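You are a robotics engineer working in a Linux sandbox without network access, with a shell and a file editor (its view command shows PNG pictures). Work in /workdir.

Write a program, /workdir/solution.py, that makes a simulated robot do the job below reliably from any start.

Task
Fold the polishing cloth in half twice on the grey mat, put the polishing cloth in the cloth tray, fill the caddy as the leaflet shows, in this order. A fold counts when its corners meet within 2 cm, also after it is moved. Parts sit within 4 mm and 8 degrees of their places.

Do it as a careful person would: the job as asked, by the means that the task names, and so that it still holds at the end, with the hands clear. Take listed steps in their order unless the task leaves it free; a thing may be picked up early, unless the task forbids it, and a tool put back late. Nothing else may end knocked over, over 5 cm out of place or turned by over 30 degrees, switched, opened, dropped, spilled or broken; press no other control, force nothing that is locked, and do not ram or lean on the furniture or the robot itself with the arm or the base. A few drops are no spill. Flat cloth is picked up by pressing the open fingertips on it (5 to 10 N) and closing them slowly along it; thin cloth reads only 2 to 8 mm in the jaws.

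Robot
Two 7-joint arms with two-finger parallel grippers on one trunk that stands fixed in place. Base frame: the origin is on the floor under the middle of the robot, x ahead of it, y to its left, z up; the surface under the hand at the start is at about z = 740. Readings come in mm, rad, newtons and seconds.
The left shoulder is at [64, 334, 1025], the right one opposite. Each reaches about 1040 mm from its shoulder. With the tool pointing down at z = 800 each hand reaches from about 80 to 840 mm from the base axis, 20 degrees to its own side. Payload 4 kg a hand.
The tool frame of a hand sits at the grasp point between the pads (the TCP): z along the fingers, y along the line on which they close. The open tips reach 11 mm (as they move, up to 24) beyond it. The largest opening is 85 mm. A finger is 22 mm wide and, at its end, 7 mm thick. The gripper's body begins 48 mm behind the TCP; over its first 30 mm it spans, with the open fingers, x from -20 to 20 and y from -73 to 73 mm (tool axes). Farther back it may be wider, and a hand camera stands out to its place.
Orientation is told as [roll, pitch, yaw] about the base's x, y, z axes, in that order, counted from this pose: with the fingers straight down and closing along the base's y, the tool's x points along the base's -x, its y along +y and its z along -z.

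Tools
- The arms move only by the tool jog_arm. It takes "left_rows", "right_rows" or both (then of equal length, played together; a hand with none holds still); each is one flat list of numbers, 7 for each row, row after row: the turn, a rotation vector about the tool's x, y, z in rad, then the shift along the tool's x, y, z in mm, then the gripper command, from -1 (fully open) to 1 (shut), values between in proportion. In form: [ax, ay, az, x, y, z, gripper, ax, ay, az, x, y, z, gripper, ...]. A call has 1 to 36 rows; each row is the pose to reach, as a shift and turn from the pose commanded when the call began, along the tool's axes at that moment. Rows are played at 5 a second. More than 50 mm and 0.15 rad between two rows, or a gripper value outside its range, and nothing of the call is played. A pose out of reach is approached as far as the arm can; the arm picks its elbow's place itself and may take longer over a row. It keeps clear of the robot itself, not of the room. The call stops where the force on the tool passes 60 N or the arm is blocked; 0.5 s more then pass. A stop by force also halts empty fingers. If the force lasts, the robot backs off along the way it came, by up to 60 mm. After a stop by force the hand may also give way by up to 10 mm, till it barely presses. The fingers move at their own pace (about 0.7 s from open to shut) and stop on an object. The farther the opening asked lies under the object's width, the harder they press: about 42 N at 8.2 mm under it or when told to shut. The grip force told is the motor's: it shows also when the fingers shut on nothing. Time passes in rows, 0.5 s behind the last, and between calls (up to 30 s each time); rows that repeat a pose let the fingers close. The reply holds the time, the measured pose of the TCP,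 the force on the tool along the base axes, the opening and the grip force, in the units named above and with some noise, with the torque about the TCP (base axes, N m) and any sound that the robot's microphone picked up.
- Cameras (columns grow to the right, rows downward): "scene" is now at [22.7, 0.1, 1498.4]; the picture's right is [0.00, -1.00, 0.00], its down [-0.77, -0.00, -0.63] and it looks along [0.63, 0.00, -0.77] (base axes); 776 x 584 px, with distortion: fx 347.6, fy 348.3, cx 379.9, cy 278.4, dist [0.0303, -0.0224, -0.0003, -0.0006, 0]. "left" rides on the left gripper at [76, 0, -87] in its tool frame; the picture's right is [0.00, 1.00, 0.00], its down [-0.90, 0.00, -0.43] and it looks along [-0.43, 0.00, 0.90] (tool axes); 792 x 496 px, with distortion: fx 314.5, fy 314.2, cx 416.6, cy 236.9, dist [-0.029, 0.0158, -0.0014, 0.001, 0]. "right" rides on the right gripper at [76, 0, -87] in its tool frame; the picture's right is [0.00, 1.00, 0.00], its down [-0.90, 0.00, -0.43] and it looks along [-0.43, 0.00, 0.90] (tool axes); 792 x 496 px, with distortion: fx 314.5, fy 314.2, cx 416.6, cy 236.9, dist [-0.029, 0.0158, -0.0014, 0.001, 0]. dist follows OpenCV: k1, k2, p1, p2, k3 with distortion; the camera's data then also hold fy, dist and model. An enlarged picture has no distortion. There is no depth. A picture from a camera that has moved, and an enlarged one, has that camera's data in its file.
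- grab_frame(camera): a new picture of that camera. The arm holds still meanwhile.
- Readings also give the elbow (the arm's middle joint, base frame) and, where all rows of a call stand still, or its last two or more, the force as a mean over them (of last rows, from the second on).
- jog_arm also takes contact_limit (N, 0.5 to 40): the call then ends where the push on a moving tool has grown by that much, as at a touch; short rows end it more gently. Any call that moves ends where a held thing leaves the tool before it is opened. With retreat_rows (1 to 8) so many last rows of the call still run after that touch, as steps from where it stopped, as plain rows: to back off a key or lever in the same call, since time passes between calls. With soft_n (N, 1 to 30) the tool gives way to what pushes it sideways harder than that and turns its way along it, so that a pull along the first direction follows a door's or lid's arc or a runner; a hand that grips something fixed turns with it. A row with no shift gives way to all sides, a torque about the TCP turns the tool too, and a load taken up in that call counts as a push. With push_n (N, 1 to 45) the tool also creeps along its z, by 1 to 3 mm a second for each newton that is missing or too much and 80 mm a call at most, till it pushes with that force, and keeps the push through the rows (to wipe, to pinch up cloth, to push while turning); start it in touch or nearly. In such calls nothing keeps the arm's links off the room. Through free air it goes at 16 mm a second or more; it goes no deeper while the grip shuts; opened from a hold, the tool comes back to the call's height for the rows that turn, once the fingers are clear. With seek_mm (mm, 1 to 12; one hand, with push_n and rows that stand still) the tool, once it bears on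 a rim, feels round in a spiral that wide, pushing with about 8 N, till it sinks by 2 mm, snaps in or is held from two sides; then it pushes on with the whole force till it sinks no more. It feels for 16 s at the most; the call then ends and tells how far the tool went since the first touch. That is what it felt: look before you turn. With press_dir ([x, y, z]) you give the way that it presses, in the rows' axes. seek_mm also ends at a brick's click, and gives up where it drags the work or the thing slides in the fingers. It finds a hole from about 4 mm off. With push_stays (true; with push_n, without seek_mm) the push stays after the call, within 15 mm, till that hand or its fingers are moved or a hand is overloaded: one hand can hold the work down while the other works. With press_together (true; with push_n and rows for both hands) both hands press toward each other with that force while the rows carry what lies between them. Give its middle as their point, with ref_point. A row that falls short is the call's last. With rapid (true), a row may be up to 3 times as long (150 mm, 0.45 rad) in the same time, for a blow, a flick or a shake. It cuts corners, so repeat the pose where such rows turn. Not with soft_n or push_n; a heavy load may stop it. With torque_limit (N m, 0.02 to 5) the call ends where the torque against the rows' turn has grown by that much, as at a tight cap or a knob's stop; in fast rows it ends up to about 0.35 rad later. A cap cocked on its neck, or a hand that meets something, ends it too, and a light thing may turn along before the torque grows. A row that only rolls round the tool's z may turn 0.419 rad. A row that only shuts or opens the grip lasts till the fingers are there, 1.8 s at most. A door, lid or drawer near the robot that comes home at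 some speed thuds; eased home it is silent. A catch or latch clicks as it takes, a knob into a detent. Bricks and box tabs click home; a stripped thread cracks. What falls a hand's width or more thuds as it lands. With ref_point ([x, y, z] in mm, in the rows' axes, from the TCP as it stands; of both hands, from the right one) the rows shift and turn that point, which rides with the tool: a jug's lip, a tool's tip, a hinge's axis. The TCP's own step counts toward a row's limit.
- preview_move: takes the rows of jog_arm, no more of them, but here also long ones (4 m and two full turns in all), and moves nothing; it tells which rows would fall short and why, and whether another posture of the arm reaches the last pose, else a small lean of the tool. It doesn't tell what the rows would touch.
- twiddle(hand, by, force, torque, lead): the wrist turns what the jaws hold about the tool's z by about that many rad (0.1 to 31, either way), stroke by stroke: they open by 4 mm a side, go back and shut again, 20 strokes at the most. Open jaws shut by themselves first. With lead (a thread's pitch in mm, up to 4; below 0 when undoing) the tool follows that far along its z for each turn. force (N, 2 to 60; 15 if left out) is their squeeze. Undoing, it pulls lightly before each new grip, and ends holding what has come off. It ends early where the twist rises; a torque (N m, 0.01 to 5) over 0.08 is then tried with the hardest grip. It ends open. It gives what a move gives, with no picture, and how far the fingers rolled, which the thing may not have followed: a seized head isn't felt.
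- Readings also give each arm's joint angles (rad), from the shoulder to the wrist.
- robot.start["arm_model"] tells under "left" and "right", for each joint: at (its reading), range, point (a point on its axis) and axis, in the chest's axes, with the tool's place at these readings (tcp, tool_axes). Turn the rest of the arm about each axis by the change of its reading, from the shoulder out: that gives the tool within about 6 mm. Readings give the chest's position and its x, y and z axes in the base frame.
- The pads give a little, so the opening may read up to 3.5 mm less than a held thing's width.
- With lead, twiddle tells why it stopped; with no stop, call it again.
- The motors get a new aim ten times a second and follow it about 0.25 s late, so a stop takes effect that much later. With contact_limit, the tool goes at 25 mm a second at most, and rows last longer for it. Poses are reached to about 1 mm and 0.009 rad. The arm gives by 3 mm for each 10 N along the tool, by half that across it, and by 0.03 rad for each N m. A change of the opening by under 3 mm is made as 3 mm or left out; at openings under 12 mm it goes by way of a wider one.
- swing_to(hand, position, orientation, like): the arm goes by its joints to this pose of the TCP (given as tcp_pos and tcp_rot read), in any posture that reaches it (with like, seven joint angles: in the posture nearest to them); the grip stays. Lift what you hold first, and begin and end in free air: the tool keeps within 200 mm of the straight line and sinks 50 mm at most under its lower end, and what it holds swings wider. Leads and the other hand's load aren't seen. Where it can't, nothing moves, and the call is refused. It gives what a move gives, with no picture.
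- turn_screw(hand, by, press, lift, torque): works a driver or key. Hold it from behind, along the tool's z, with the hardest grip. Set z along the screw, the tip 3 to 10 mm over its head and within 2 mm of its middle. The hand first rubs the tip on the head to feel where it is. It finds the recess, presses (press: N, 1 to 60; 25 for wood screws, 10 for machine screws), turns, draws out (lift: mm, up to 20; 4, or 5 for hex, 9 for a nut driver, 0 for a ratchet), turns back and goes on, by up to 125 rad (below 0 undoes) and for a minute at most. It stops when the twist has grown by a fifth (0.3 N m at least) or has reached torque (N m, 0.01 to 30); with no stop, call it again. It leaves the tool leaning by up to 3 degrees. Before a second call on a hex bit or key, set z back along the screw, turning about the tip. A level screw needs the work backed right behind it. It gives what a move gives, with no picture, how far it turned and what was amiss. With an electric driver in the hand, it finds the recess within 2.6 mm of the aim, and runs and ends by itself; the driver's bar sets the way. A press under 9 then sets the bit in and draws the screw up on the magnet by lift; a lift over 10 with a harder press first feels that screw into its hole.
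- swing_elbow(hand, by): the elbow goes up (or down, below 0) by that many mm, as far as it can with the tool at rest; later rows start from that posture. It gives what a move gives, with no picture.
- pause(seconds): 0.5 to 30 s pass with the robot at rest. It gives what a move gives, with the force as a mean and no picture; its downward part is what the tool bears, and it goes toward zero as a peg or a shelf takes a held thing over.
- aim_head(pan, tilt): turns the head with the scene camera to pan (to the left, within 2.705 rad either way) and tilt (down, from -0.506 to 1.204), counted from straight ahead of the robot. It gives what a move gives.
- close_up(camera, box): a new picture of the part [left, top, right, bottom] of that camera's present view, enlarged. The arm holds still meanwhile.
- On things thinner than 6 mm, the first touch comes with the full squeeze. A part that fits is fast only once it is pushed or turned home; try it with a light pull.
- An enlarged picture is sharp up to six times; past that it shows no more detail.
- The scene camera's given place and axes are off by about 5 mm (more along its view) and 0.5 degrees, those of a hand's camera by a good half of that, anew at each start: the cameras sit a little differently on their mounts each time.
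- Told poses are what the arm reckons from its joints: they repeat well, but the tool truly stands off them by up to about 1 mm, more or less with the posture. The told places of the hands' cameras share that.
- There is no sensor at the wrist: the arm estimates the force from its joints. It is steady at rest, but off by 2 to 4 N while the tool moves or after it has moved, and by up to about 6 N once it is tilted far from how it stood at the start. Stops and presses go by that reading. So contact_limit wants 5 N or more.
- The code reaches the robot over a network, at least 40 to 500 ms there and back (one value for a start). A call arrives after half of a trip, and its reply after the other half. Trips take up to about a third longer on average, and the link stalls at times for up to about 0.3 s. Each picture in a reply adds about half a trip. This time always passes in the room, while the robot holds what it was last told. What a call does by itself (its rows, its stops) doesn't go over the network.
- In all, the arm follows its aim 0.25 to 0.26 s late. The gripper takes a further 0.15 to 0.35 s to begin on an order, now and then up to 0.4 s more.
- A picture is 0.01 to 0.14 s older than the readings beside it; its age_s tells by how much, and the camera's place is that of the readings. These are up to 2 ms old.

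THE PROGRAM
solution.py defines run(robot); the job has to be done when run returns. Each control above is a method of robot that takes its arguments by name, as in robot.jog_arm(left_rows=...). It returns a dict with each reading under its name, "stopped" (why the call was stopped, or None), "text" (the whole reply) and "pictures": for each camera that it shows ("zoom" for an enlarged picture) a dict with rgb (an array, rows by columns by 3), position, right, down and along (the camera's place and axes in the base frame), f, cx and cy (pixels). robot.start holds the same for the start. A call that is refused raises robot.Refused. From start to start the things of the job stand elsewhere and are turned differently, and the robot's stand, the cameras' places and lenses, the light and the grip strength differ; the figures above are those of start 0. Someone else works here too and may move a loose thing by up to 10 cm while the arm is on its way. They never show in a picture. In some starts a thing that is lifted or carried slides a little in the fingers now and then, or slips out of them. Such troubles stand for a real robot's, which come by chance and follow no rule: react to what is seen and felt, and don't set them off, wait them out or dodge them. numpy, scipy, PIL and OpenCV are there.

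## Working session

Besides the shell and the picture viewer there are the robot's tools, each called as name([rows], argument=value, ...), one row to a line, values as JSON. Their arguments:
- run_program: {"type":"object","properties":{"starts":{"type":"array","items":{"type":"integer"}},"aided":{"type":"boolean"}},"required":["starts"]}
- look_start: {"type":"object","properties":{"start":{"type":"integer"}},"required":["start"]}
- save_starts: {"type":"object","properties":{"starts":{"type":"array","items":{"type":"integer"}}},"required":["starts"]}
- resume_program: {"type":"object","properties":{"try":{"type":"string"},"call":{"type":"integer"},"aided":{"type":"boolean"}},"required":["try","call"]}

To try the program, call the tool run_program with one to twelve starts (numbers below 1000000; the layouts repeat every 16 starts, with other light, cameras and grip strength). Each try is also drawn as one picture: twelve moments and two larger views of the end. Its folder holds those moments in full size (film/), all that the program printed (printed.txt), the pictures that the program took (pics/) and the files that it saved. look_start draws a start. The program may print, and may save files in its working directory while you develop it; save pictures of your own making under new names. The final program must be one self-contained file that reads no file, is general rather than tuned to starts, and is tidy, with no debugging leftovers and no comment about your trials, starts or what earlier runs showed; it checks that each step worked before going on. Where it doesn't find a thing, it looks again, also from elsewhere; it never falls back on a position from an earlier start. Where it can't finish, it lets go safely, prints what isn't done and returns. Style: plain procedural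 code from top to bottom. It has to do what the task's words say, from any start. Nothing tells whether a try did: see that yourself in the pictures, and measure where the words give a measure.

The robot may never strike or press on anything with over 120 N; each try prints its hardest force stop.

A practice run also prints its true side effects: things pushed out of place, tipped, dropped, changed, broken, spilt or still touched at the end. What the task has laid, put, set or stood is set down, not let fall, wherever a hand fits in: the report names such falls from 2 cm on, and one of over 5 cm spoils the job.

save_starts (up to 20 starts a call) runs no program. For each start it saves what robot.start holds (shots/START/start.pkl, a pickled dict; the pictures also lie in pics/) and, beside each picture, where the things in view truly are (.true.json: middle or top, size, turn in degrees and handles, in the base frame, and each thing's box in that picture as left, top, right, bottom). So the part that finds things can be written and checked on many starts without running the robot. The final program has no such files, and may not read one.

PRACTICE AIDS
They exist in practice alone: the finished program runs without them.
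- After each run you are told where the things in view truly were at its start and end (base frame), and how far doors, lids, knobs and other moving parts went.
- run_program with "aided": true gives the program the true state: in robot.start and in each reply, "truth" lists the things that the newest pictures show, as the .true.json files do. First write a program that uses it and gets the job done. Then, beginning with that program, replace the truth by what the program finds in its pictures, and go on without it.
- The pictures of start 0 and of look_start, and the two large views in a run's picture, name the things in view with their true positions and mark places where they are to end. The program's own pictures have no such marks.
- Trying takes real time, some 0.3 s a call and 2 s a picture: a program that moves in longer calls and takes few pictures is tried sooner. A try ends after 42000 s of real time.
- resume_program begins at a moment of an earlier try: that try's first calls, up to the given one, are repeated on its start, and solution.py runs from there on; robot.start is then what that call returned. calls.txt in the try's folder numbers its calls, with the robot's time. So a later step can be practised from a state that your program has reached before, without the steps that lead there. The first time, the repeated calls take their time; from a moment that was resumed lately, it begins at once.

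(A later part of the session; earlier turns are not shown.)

```bash
cd /workdir; cat src/f_parts.py; cat src/x_run.py
```

```text
# ---------------------------------------------------------------- the parts and the caddy

def is_seated(view, name):
    """Whether the view shows the part upright in its hole."""
    shape = [(shade, [(max(h, HOLE_DEPTH), r) for h, r in profile]) for shade, profile in PARTS[name]["shape"]]
    foot = hole(name)
    pixels = project(view, part_spheres(name, foot, Z)[:, :3])
    if pixels.min() < 0 or np.any(pixels >= view["rgb"].shape[1::-1]):
        return False
    margin = 32 * view["f"] / norm(foot - view["place"])
    score = matcher(view, PARTS[name]["colour"], [(shade, rings(profile)) for shade, profile in shape], pixels, margin)
    shift, quality = best_fit(lambda q: score(foot + level(q), np.eye(3)), (0, 0), (2, 2))
    note('seated', name, shift, quality) #dbg
    return quality > 0.5 and norm(shift) < 7


def look_down(p, radius=300):
    """A view of a place from the right hand, as nearly from above as the arm manages."""
    travel("right", vec(min(p[0], 640), max(p[1], state["wall"] + 150), 1020), upright(X), state["gap"]["right"])
    return look("right", level(p, TABLE), radius)


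def survey():
    """Find the caddy and the parts with the head, and from above where that fails or a part seems to have fallen."""
    for hand in HANDS:
        park(hand)
    missing = ["caddy", *PARTS]
    for spot in ("head", "caddy", (100, 200), (330, 200), (200, 480)):
        if spot == "head":
            view = look("scene", vec(state["front"] + 200, state["wall"] + 310, TABLE), 330)
        elif spot != "caddy" or "caddy" in state:
            view = look_down(state["caddy"][0] - 30 * X if spot == "caddy" else vec(state["front"], state["wall"]) + spot)
        if "caddy" in missing and (place := find_caddy(view)):
            state["caddy"] = place
            missing.remove("caddy")
        for name in [] if "caddy" in missing else list(missing):
            if is_seated(view, name):
                state["seated"].add(name)
                state["parts"].pop(name, None)
                missing.remove(name)
            elif (place := find_part(view, name)) and (name not in state["seated"] or norm(level(place[0] - hole(name))) > 15):
                state["seated"].discard(name)
                state["parts"][name] = place
                missing.remove(name)
        if not missing:
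            break
    note('survey', missing, *state.get('caddy', ()), sorted(n[:3] for n in state['seated']), *[x for p in state['parts'].values() for x in p]) #dbg
    need("caddy" not in missing, "the caddy is not to be seen")
    for name, (foot, axis) in list(state["parts"].items()):
        if name in missing:
            del state["parts"][name]
        elif axis[2] < 0.9 and name != "lens brush":
            state["parts"][name] = find_part(look_down(foot + 45 * axis, 110), name) or (foot, axis)


def grip_poses(name, foot, axis, lean, flip, depth=0.0):
    """Poses that hold the part with the tool leaning off its axis; the jaws close level."""
    if axis[2] > 0.9:
        sides = [heading(angle) for angle in np.arange(24) * np.pi / 12]
    else:
        sides = [unit(np.cross(axis, np.cross(axis, Z)))]
    point = foot + PARTS[name]["grip"] * axis
    for side in sides:
        z = np.sin(lean) * side - np.cos(lean) * axis
        x = flip * (np.cos(lean) * side + np.sin(lean) * axis)
        yield point - depth * z, np.column_stack([x, np.cross(z, x), z])


def best_pose(poses, gap, others, near, rise):
    """The pose with most room round it and above it, and its merit."""
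    def merit(p, R):
        room = min(clearance("right", p, R, gap, others), 18)
        if room > -20:
            room = min(room, clearance("right", p + rise * Z, R, gap, others), elbow_room("right", p + 170 * Z, R) + 10)
        return room + 10 * min(posture("right", p, R)[2], 0.45) - 1.5 * norm(turn_between(near, R))
    return max(((merit(p, R), p, R) for p, R in poses), key=lambda option: option[0])


def plan_grip(name, goal_axis, goal_foot):
    """The best way to take the part and bring it to its goal: merit, lean, flip, depth and the pose to take it."""
    part, (foot, axis) = PARTS[name], state["parts"][name]
    others, gap = obstacles(name), part["width"] + 20
    tall = part["shape"][-1][1][-1][0] - part["grip"] > 45
    if axis[2] > 0.9:
        leans = (0.55, 0.75) if tall else (0, 0.3, 0.55, 0.75)
    else:
        leans = (0.8, 1.0, 1.2) if goal_axis[2] > 0.9 else (np.pi / 2, 1.25, 1.9)
    plans = []
    for lean, flip in [(lean, flip) for lean in leans for flip in ((1, -1) if lean else (1,))]:
        if axis[2] > 0.9:
            depths = (0, 12) if lean and foot[1] < state["wall"] + 40 else (0,)
        else:
            p, R = next(grip_poses(name, foot, axis, lean, flip))
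            lowest = p[2] + tip_length(part["width"]) * R[2, 2] - 9 * abs(R[2, 0])
            depths = (max(TABLE + 2 - lowest, 0) / -R[2, 2],)
        for depth in depths:
            taking, p, R = best_pose(grip_poses(name, foot, axis, lean, flip, depth), gap, others, upright(X), 100)
            placing = best_pose(grip_poses(name, goal_foot, goal_axis, lean, flip, depth), gap - 6, others, R, 70)[0]
            merit = min(taking, placing) + 0.2 * max(taking, placing) - 5 * lean + flip - 6 * state["tried"].count((name, lean, flip))
            plans.append((merit, lean, flip, depth, p, R))
    return max(plans, key=lambda plan: plan[0])


def holds(name):
    return width("right") > PARTS[name]["squeeze"] + 2


def take(name, goal_axis, goal_foot):
    """Pick a part up, after a close look at it. Returns the lean, flip and depth of the grip."""
    part = PARTS[name]
    gap = part["width"] + 20
    for _ in range(4):
        merit, lean, flip, depth, p, R = plan_grip(name, goal_axis, goal_foot)
        note('plan', name, merit, lean, flip, depth, p, R[:, 2], R[:, 0]) #dbg
        need(merit > -10, f"the {name} can't be reached")
        travel("right", p + 100 * Z, R, gap)
        old_foot, old_axis = state["parts"][name]
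        old_point = old_foot + part["grip"] * old_axis
        places = (find_part(look(camera, old_foot + 55 * old_axis, 95), name) for camera in ("right", "scene"))
        place = next(filter(None, places), None)
        state["tried"] += [(name, lean, flip)] * (place is None)
        need(place is not None, f"the {name} is not where it was")
        foot, axis = state["parts"][name] = place
        point = foot + part["grip"] * axis
        if norm(point - old_point) < 14 and axis @ old_axis > 0.98:
            break
    else:
        raise Failed(f"the {name} won't stay put")
    R = spin(Z, 0 if axis[2] > 0.9 else bearing(axis) - bearing(old_axis)) @ R
    p = point - depth * R[:, 2]
    state["tried"].append((name, lean, flip))
    need(move({"right": [(p + 95 * Z, R)]}, hold=1), "the hand was stopped")
    state["aim"]["right"] = pose("right")
    need(move({"right": (p,)}, hold=1, contact_limit=9), f"the hand met something on its way to the {name}")
    move({"right": (None, None, part["squeeze"])}, hold=5)
    note('took', name, foot, axis, width('right'), state['now']['right_finger_force']) #dbg
    need(holds(name), f"the jaws missed the {name}")
    state["tried"].pop()
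    p, R = pose("right")
    state["held"] = name, R.T @ (foot - p) + Y * (R[:, 1] @ (p - point)), unit(R.T @ axis * vec(1, 0, 1))
    state["load"] = part_spheres(*state["held"])
    del state["parts"][name]
    need(move({"right": (p + 22 * Z,)}, step=15), f"the {name} slipped")
    return lean, flip, depth


def check_grip(views):
    """See whether the held part has slid in the jaws."""
    name, foot, axis = state["held"]
    p, R = pose("right")
    grip, across = PARTS[name]["grip"], np.cross(Y, axis)
    scores = []
    for view in views:
        pixels = project(view, part_spheres(name, p + R @ foot, R @ axis)[:, :3])
        pixels = np.clip(pixels, 0, np.array(view["rgb"].shape[1::-1]) - 1)
        area = 0.4 * PARTS[name]["width"] * grip * (view["f"] / norm(p - view["place"])) ** 2
        scores.append(part_matcher(view, name, pixels, 0.9 * view["f"] / norm(p - view["place"]), floor=area))

    def shifted(q):
        turned = spin(Y, q[2]) @ axis
        return foot + grip * (axis - turned) + q[0] * across + q[1] * axis, turned

    def likely(q):
        new_foot, new_axis = shifted(q)
        return sum(score(p + R @ new_foot, R @ new_axis) for score in scores) - 0.02 * np.sum(np.log1p((q / vec(2, 4, 0.05)) ** 2))

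    q, quality = max((best_fit(likely, np.zeros(3), size * vec(1, 1, 0.02)) for size in (4, -8)), key=lambda fit: fit[1])
    note('grip', name, q[:2], np.degrees(q[2]), quality, likely(np.zeros(3))) #dbg
    if quality > max(likely(np.zeros(3)) + 0.25, 0.3):
        state["held"] = name, *shifted(q)
        state["load"] = part_spheres(*state["held"])


def holding_pose(R, goal_foot):
    """The pose near R that has the held part upright with its foot at the goal."""
    _, foot, axis = state["held"]
    tipped = np.cross(R @ axis, Z)
    R = spin(tipped, np.arcsin(norm(tipped))) @ R
    return goal_foot - R @ foot, R


def let_go():
    """Open the jaws and draw the hand up."""
    name, state["held"] = state["held"][0], None
    move({"right": (None, None, min(width("right") + 15, OPEN))}, hold=3)
    p, R = state["aim"]["right"]
    rise = next(z for z in (100, 85, 70, 55, 0) if z == 0 or posture("right", p + z * Z, R)[2] > 0.05)
    need(move({"right": (p + rise * Z,)}, step=20, hold=1), f"the hand was stopped as it left the {name}")


def bring_over_hole(name, grip):
    """Carry the held part over its hole, and make sure that the caddy is still there. Returns the tool's rotation."""
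    def unmoved(place):
        return norm(place[0] - state["caddy"][0]) + 80 * abs(wrap(place[1] - state["caddy"][1])) < 4

    sure = False
    for _ in range(4):
        poses = grip_poses(name, hole(name), Z, *grip)
        R = best_pose(poses, PARTS[name]["width"] + 14, obstacles(), state["aim"]["right"][1], 70)[2]
        travel("right", *holding_pose(R, hole(name) + (HOLE_DEPTH + 20) * Z), state["gap"]["right"], name)
        views = [look(camera, hole(name) + 50 * Z, reach) for camera, reach in (("scene", 170), ("right", 110))]
        check_grip(views)
        fits = (fit_caddy(view, *state["caddy"]) for view in views)
        if sure or any(quality > 0.22 and unmoved(place) for place, quality in fits):
            return R
        park("right", name)
        place = find_caddy(look("scene", state["caddy"][0], 260))
        need(place is not None, "the caddy is not to be seen")
        sure, state["caddy"] = unmoved(place), place
    raise Failed("the caddy won't stay put")


def feel_for_hole(name, home, R, touches):
    """Feel for the hole with light touches, the likeliest places first, and push the held part home. Returns whether it is in."""
    steps = np.arange(-8, 8.1, 0.2)
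    spots = grid(steps, steps, 0).reshape(-1, 3)
    odds = (4 + np.sum(spots ** 2, axis=1) / 2.5 + (spots @ R[:, 1]) ** 2 / 2) ** -2.0
    rim = home[2] + HOLE_DEPTH
    hover = rim + 8
    for _ in range(touches):
        spot = spots[odds.argmax()]
        need(move({"right": (level(home + spot, hover), R)}, step=6, hold=1) and holds(name), f"the {name} slipped")
        state["aim"]["right"] = pose("right")
        move({"right": [(level(home + spot, hover), R), (home + spot - 7 * Z,)]}, step=2, contact_limit=6)
        p = pose("right")[0]
        note('down', name, spot, p - home, width('right')) #dbg
        if home[2] + 3 < p[2] < rim - 5:
            move({"right": (None,)}, hold=5, push_n=14, press_dir=[float(v) for v in -R[2]])
        if pose("right")[0][2] < rim - 14:
            return True
        hover = max(p[2], rim - 2) + 4
        for tried, share in ((level(p - home), 0.9), (spot, 0.3)):
            odds *= 1 - share * np.exp(-(np.linalg.norm(spots - tried, axis=1) / 1.1) ** 4)
    move({"right": (level(pose("right")[0], rim + 20),)}, step=10)
    return False


def insert(name, grip):
    """Put the held part into its hole, looking at the two again when the hole isn't found."""
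    for touches in (9, 18, 36):
        if feel_for_hole(name, *holding_pose(bring_over_hole(name, grip), hole(name)), touches):
            let_go()
            state["seated"].add(name)
            return
    raise Failed(f"the {name} won't go into its hole")


def free_spots(name, allowed):
    """Places on the mat where the part could be set down with room round it, the nearest first."""
    others = obstacles(name)
    here = state["parts"][name][0] if name in state["parts"] else pose("right")[0]
    spots = grid(state["front"] + np.arange(45, 460, 20), state["wall"] + np.arange(55, 640, 20), TABLE).reshape(-1, 3)
    spots = [p for p in spots if on_mat(p, 40) and allowed(p)]
    room = [distance(np.array([[*p + z * Z, PARTS[name]["width"] / 2] for z in (14, 60)]), others) for p in spots]
    costs = [norm(level(p - here)) + 6 * max(60 - r, 0) + max(norm(level(p - SHOULDER["right"])) - 620, 0) * 3
             + 3 * max(state["wall"] + 110 - p[1], 0) for p, r in zip(spots, room)]
    return [spots[k] for k in np.argsort(costs) if room[k] > 15]


def set_down(name, p, R):
    """Lower the held thing onto the mat at this pose and leave it."""
    travel("right", p + 22 * Z, R, state["gap"]["right"], name)
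    move({"right": (p - 12 * Z,)}, step=5, contact_limit=5)
    need(pose("right")[0][2] < p[2] + 17, f"the {name} met something as it was lowered")
    move({"right": (pose("right")[0],)})
    let_go()


def best_goal(name, goals):
    """The merit of moving the part to the first of these places (foot, axis) that the hand can manage well, and that place."""
    return max(((min(plan_grip(name, axis, foot)[0], 8), (foot, axis)) for foot, axis in goals), key=lambda option: option[0], default=(-99, None))


def shift_part(name, foot, axis):
    """Move a part to another place on the mat."""
    lean, flip, depth = take(name, axis, foot)
    poses = grip_poses(name, foot, axis, lean, flip, depth)
    set_down(name, *best_pose(poses, PARTS[name]["width"] + 14, obstacles(), state["aim"]["right"][1], 70)[1:])
    state["parts"][name] = foot, axis


def fill_hole(name):
    """Put a part into its hole. One that lies badly for that is first turned in the open."""
    need(name in state["parts"], f"the {name} is not to be seen")
    merit = plan_grip(name, Z, hole(name))[0]
    if state["parts"][name][1][2] < 0.9 and merit < 8:
        others = obstacles(name)
        spots = free_spots(name, lambda p: p[1] > state["wall"] + 300 and p[0] > state["front"] + 110 and p[1] < state["tray"][1] - 230)
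        goals = [lying(name, *p[:2], np.pi * 0.85) for p in spots]
        better, goal = best_goal(name, [goal for goal in goals if distance(part_spheres(name, *goal), others) > 60][:4])
        if better > merit:
            shift_part(name, *goal)
    insert(name, take(name, Z, hole(name)))


def shift_caddy(shifts):
    """Carry the empty caddy by the first of these shifts whose way is clear. Returns whether there was one."""
    (middle, angle), others = state["caddy"], obstacles("caddy")
    for shift in shifts:
        way = np.vstack([caddy_spheres(middle + k * shift, angle) for k in (0.5, 1)])
        if distance(way, others) > 4 and way[:, 1].min() > state["wall"] + 25:
            break
    else:
        return False
    poses = [tips_at(middle + along * heading(angle) - 20 * Z, pointed(upright(end * heading(angle)), heading(angle), lean), CADDY[1])[:2]
             for along in (-10, 15, -35, 40, -60) for end in (1, -1) for lean in (0, 0.3, -0.3)]
    gap = CADDY[1] + 20

    def merit(p, R):
        return min(best_pose([(p + way, R)], gap, others, upright(X), 100)[0] for way in (0, shift)) - norm(level(p - middle)) / 30

    p, R = max(poses, key=lambda at: merit(*at))
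    note('caddy grip', shift, merit(p, R)) #dbg
    if merit(p, R) < 4:
        return False
    travel("right", p + 110 * Z, R, gap)
    place = find_caddy(look("right", middle, 130))
    if place is None or norm(place[0] - middle) > 4:
        return True
    need(move({"right": (p,)}, hold=1, contact_limit=9), "the hand met something on its way to the caddy")
    move({"right": (None, None, CADDY[1] - 8)}, hold=5)
    need(width("right") > CADDY[1] - 5, "the jaws missed the caddy")
    carried = move({"right": [(p + 4 * Z,), (p + shift + 4 * Z,), (p + shift,)]}, step=8, hold=1, contact_limit=15)
    move({"right": (level(pose("right")[0], p[2]),)}, step=4)
    shift = level(pose("right")[0] - p)
    state["caddy"], state["caddy shift"] = (middle + shift, place[1]), state["caddy shift"] + shift
    move({"right": (None, None, gap)}, hold=3)
    need(move({"right": (pose("right")[0] + 90 * Z,)}, step=20) and carried, "the caddy met something on its way")
    return True


# ---------------------------------------------------------------- the job

def note_start(robot):
    """Take in the first readings."""
    start = robot.start
    state.update(robot=robot, now=start, arms=start["arm_model"], gap=dict.fromkeys(HANDS, OPEN), held=None, pinching={},
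                 parts={}, seated=set(), tried=[], cameras={}, fix=dict.fromkeys((*HANDS, "scene"), np.zeros(6)))
    state["aim"], state["caddy shift"] = {hand: pose(hand) for hand in HANDS}, np.zeros(3)
    for hand in HANDS:
        view, (p, R) = view_of(start["pictures"][hand]), pose(hand)
        state["cameras"][hand] = dict(view, place=R.T @ (view["place"] - p), axes=view["axes"] @ R)


def get_ready():
    """Bring the arms into a known posture, find the things and tune the cameras to the arms."""
    robot = state["robot"]
    robot.aim_head(pan=0, tilt=0.9)
    state["cameras"]["scene"] = view_of(robot.grab_frame(camera="scene")["pictures"]["scene"])
    move({"left": (vec(400, 300, 1020),), "right": (vec(430, -230, 1020),)})
    swing("left", vec(300, 420, 1000), upright(X))
    swing("right", vec(380, -260, 1000), upright(X))
    move({"right": (vec(215, -320, 1000),)}, hold=1)
    view = look("scene", vec(560, -60, TABLE), 480)
    tray = find_tray(view)
    need(tray is not None, "the tray is not to be seen")
    state["tray"], state["tray turn"] = tray
    find_bounds(view, tray[0])
    note('bounds', state['front'], state['wall'], *state['leaflet']) #dbg
    survey()
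    calibrate()


def calibrate():
    """Tune the hand cameras on the fingers, then the head's on where they see the tray and the caddy."""
    for _ in range(3):
        before = state["tray"], state["caddy"][0]
        R = pointed(upright(X), X, 0.5)
        travel("left", before[0] + vec(-105, 0, 220), R, OPEN)
        travel("right", vec(before[1][0] - 40, max(before[1][1], state["wall"] + 150), 950), R, OPEN)
        tuned = [calibrate_hand_camera(hand) for hand in HANDS]
        close = find_tray(look("left", before[0], 175)), find_caddy(look("right", before[1], 130))
        for hand in HANDS:
            park(hand)
        view = look("scene", (before[0] + before[1]) / 2, 380)
        seen = find_tray(view), find_caddy(view)
        need(seen[0] and seen[1], "the tray or the caddy is not to be seen")
        state["tray"], state["caddy"] = seen[0][0], seen[1]
        if all(tuned) and all(close) and all(norm(a[0] - b) < 4 for a, b in zip(seen, before)):
            break
    else:
        raise Failed("the cameras can't be tuned")
    true, pixels = np.array([place for place, _ in close]), project(view, np.array([place for place, _ in seen]))
    doubt = vec(3, 3, 6, 0.005, 0.005, 0.005)
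    state["fix"]["scene"] = doubt * least_squares(
        lambda q: np.append((project(corrected(view, q * doubt), true) - pixels) * 2, q), np.zeros(6)).x
    state["tray"], state["caddy"] = true[0], close[1]
    find_bounds(corrected(view, state["fix"]["scene"]), true[0])
    note('calib', true, state['fix']['scene'][:3], state['fix']['scene'][3:] * 1000, state['front'], state['wall']) #dbg


def succeeds(step, /, *arguments, **options):
    """Whether a step runs through without a mishap."""
    try:
        step(*arguments, **options)
    except (Failed, state["robot"].Refused) as trouble:
        note('FAILED', step.__name__, trouble) #dbg
        state["trouble"] = str(trouble)
        return False
    return True


def put_back():
    """Set the held part down on a free place of the mat."""
    name, foot, _ = state["held"]
    p, R = pose("right")
    move({"right": (p + 30 * Z,)}, step=15)
    drop = min(np.min(state["load"][:, :3] @ R[2] - state["load"][:, 3]), foot @ R[2])
    poses = [(level(spot - turned @ foot, TABLE - drop), turned)
             for spot in free_spots(name, lambda place: True)[:6] for turned in (spin(Z, k * np.pi / 4) @ R for k in range(8))]
    set_down(name, *best_pose(poses, width("right") + 15, obstacles(), R, 70)[1:])


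def free_hands():
    """After a mishap: set down what is held, open the jaws and lift the hands."""
    for hand in HANDS:
        state["aim"][hand] = pose(hand)
    if state["held"] and holds(state["held"][0]) and not succeeds(put_back) and state["held"]:
        move({"right": (level(pose("right")[0], TABLE),)}, step=10, contact_limit=6)
        state["aim"]["right"] = pose("right")
        let_go()
    state["held"] = None
    if state["pinching"]:
        places = {hand: tips(hand) - state["origin"] for hand in state["pinching"]}
        ways = {hand: kept_clear(spot(max(ahead, min(up, 220)), left * (0.7 if up > 150 else 1), min(up, 35)), state["aim"][hand][1])
                for hand, (ahead, left, up) in places.items()}
        succeeds(move, ways, step=20, contact_limit=10)
        release(*places)
    for hand in HANDS:
        p, R = state["aim"][hand]
        if p[2] < 860:
            move({hand: [(p + 2 * Z, None, min(width(hand) + 15, OPEN)), (p + 2 * Z,), (p + 90 * Z,)]}, step=20)


def attempt(step, *arguments, tries=4):
    """Do a step, starting it afresh after a mishap."""
    for _ in range(tries):
        if succeeds(step, *arguments):
            return
        succeeds(free_hands)
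    raise Failed(state["trouble"])


def fill_caddy():
    """Put the parts into their holes in the leaflet's order, looking after each at what is in."""
    for _ in range(8):
        survey()
        missing = [name for name in PARTS if name not in state["seated"]]
        if not missing:
            return
        fill_hole(missing[0])
    raise Failed(f"the {missing[0]} won't stay in its hole")


def run(robot):
    note_start(robot)
    steps = [("find the things", get_ready, 3), ("fold the cloth twice and put it in the tray", fold_cloth, 7),
             ("put the caddy back", return_caddy, 3), ("fill the caddy", fill_caddy, 12)]
    while steps and succeeds(attempt, steps[0][1], tries=steps[0][2]):
        del steps[0]
    if steps:
        print(f"Stopped because {state['trouble']}. Not done: {'; '.join(title for title, _, _ in steps)}.")
        if "origin" in state:
            succeeds(return_caddy)
            succeeds(free_hands)
    else:
        print("The cloth lies folded twice in the tray and the caddy is filled.")
    for hand in HANDS:
        if "leaflet" in state and "caddy" in state:
            succeeds(park, hand)
```

```bash
cd /workdir; cat dev/sv.py; cat dev/y2.py; cat src/z_dev.py; ls runs | tail -30
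```

```text
# sv.py RUN:ST.. REGEX scale cols : pictures of experiments (hand views turned upright)
import sys; a=sys.argv[1:]; sys.argv=sys.argv[:1]
exec(open('/workdir/dev/dl.py').read())
ims=[];lab=[]
for s in a[0].split(','):
    run,st=s.split(':')
    for e in pics(run,int(st),a[1]):
        v=V(e); im=bgr(v)
        if v['axes'][1][2]>0: im=np.ascontiguousarray(im[::-1,::-1])
        ims.append(im); lab.append(f"{s} #{e['n']}")
show(ims,int(a[3]),float(a[2]),lab)
# y2.py RUN.. : fold-1 landing against what follows
import sys; a=sys.argv[1:]; sys.argv=sys.argv[:1]
exec(open('/workdir/dev/pv.py').read())
import ast
for run in a:
  for st in starts(run):
    S=[s for s in peeks(run,st) if s['k'] is not None and s['layers']==2]
    if not S: continue
    l=[s for s in S if s['side']==1][-1]; r=[s for s in S if s['side']==-1][-1]
    L=[r['want'][1],r['want'][0],l['want'][0],l['want'][1]]; K={}; W=[]
    for line in open(f'/workdir/runs/{run}_start{st}/out.txt'):
        t=line.split() or ['']
        if t[0]=='K' and len(t)>2 and t[1] not in K: K[t[1]]=np.array(ast.literal_eval(t[2]),float)[L]
        if t[0]=='taut' and 'flat' not in K: taut=float(t[2])
        if t[0]=='edge' and 'flat' not in K: flaw=t[3]
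    if 'down' not in K: continue
    K['land']=S[0]['k'][L]
    d=lambda n,i,j: (K[n][i]-K[n][j])[:2].astype(int).tolist()
    f=lambda v:'(%3d,%3d)'%tuple(v)
    e=[e for e in load(run,st) if 'fold_once' in e['who'] and 'left_tcp_pos' in e['r']][0]['r']
    print(run,st,'L0',[int(x) for x in L[:1]],'skew %3d'%d('flat',3,0)[0],'land R',f(d('land',1,0)),'L',f(d('land',2,3)),'| once R',f(d('once',1,0)),'L',f(d('once',2,3)),'| down',f(d('down',1,0)),'n',len(S)//2,'taut',int(taut),'W',e['left_gripper_width'],e['right_gripper_width'],flaw,'end',round(cdist(K['tray'],K['tray']).max()) if 'tray' in K else '-')


# ---- dev only
import os, re, sys, pickle, time, traceback
say = print
LOG = []
def note(*a):
    def f(x):
        if isinstance(x, np.ndarray): return str(np.round(x, 2 if x.size and abs(x).max() < 7 else 0).tolist()).replace('.0,', ',').replace('.0]', ']').replace(' ', '')
        if isinstance(x, (float, np.floating)): return f'{x:.2f}'
        return str(x)
    with open('out.txt', 'a') as o: o.write(' '.join(f(x) for x in a) + '\n')
def variant():
    m = re.search(r'start(\d+)', os.getcwd()); return int(m.group(1)) // 16 if m else None
TRUTH = {}
def true_corners(): return np.array(TRUTH['polishing cloth']['own_corners'])
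class Spy:
    def __init__(s, robot):
        s.r = robot; s.start = robot.start; s.Refused = robot.Refused; s.n = 0; s.t0 = time.time(); s.clock = 0
        for t in robot.start.get('truth', []): TRUTH[t['name']] = t
    def __getattr__(s, name):
        def call(**kw):
            if time.time() - s.t0 > globals().get('LIMIT', 1e9): raise TimeoutError
            who = '<'.join(f.name for f in traceback.extract_stack()[::-1][1:5] if f.name not in ('move', 'look', 'run', '<module>', '<listcomp>'))
            try: r = getattr(s.r, name)(**kw)
            except s.Refused as e: note('REFUSED', name, who, e); raise
            s.n += 1; s.clock = r.get('clock', s.clock)
            for t in r.get('truth') or []: TRUTH[t['name']] = t
            e = dict(n=s.n, name=name, who=who, kw=kw, r={k: v for k, v in r.items() if k != 'pictures'}, aim=dict(state.get('aim', {})))
            e['state'] = pickle.dumps({k: v for k, v in state.items() if k not in ('robot', 'cameras', 'now')})
            for k, p in (r.get('pictures') or {}).items():
                e['pic'] = dict(p, rgb=cv2.imencode('.jpg', np.ascontiguousarray(p['rgb']), [1, 97, cv2.IMWRITE_JPEG_SAMPLING_FACTOR, cv2.IMWRITE_JPEG_SAMPLING_FACTOR_444])[1]); e['fix'] = dict(state.get('fix', {}))
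            with open('log.pkl', 'ab') as o: pickle.dump(e, o)
            t = f'#{s.n} [{s.clock:.0f} {time.time()-s.t0:.0f}] {name[:5]} {who}'
            if 'left_tcp_pos' in r:
                for h in HANDS:
                    if h + '_rows' in kw or kw.get('hand') == h:
                        t += f" |{h[0]} {r[h+'_tcp_pos']} F{np.round(r[h+'_wrist_force']).astype(int).tolist()} w{r[h+'_gripper_width']} e{np.round(r[h+'_elbow']).astype(int).tolist()} j{np.min(JOINT_LIMIT-np.abs(r[h+'_joint angles'])):.2f}"
                ex = [l for l in r['text'].split('\n') if l and not l.startswith(('clock', 'left_', 'right_', 'chest', 'head', 'left joints', 'right joints', 'truth'))]
                t += ' ' + ' '.join(ex)[:260]
            else: t += ' ' + kw.get('camera', '')
            note(t.replace(', ', ','))
            return r
        return call
main_run = globals().get('run')
def run(robot):
    try: (globals().get('experiment') or main_run)(Spy(robot))
    except Exception:
        note(traceback.format_exc()); say(traceback.format_exc()[-600:])
def snap(tag, c, r):
    look('scene', c, r)
    if TRUTH: note('K', tag, true_corners() - state['origin'], TRUTH['polishing cloth']['top_z'] - 740)
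def tag(name):
    if not TRUTH: note('K', name); return
    k = true_corners(); note('K', name, k - state['origin'], TRUTH['polishing cloth']['top_z'] - 740, round(cdist(k, k).max(), 1))
    if name == 'flat':
        far = np.argsort(-k[:, 2] - k[:, 0])
        state['want'] = {s: [max(part, key=lambda i: s * k[i, 1]) for part in (far[:2], far[2:])] for s in (1, -1)}
    if name == 'tray': say('spread', round(cdist(k, k).max(), 1))
def peeked(hand, corner, side, layers, top, low):
    o = state['origin']; t = ''; w = None
    if TRUTH:
        k = true_corners(); w = state['want'][side] if layers == 2 else (state['want'][1][1], state['want'][-1][1]); t = ('err', top - k[w[0]], (low - k[w[1]])[:2], 'mem', (corner - k[w[1]])[:2], 'rel', k - k[w[1]], list(map(int, w)), round(cdist(k, k).max()))
    note('P', hand[0], layers, top - o, (low - o)[:2], *t)
    with open('peeks.pkl', 'ab') as f: pickle.dump(dict(n=state['robot'].n, hand=hand, corner=corner, side=side, layers=layers, top=top, low=low, k=true_corners() if TRUTH else None, want=w), f)
064_start1404
064_start1405
064_start1406
064_start1407
065_start1390
066_start1390
067_start1408
067_start1410
067_start1412
067_start1413
067_start1414
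067_start1415
067_start1416
067_start1417
067_start1419
067_start1420
067_start1421
067_start1423
068_start1424
068_start1425
068_start1426
068_start1427
068_start1428
068_start1430
068_start1431
068_start1433
068_start1434
068_start1436
068_start1438
068_start1439
```

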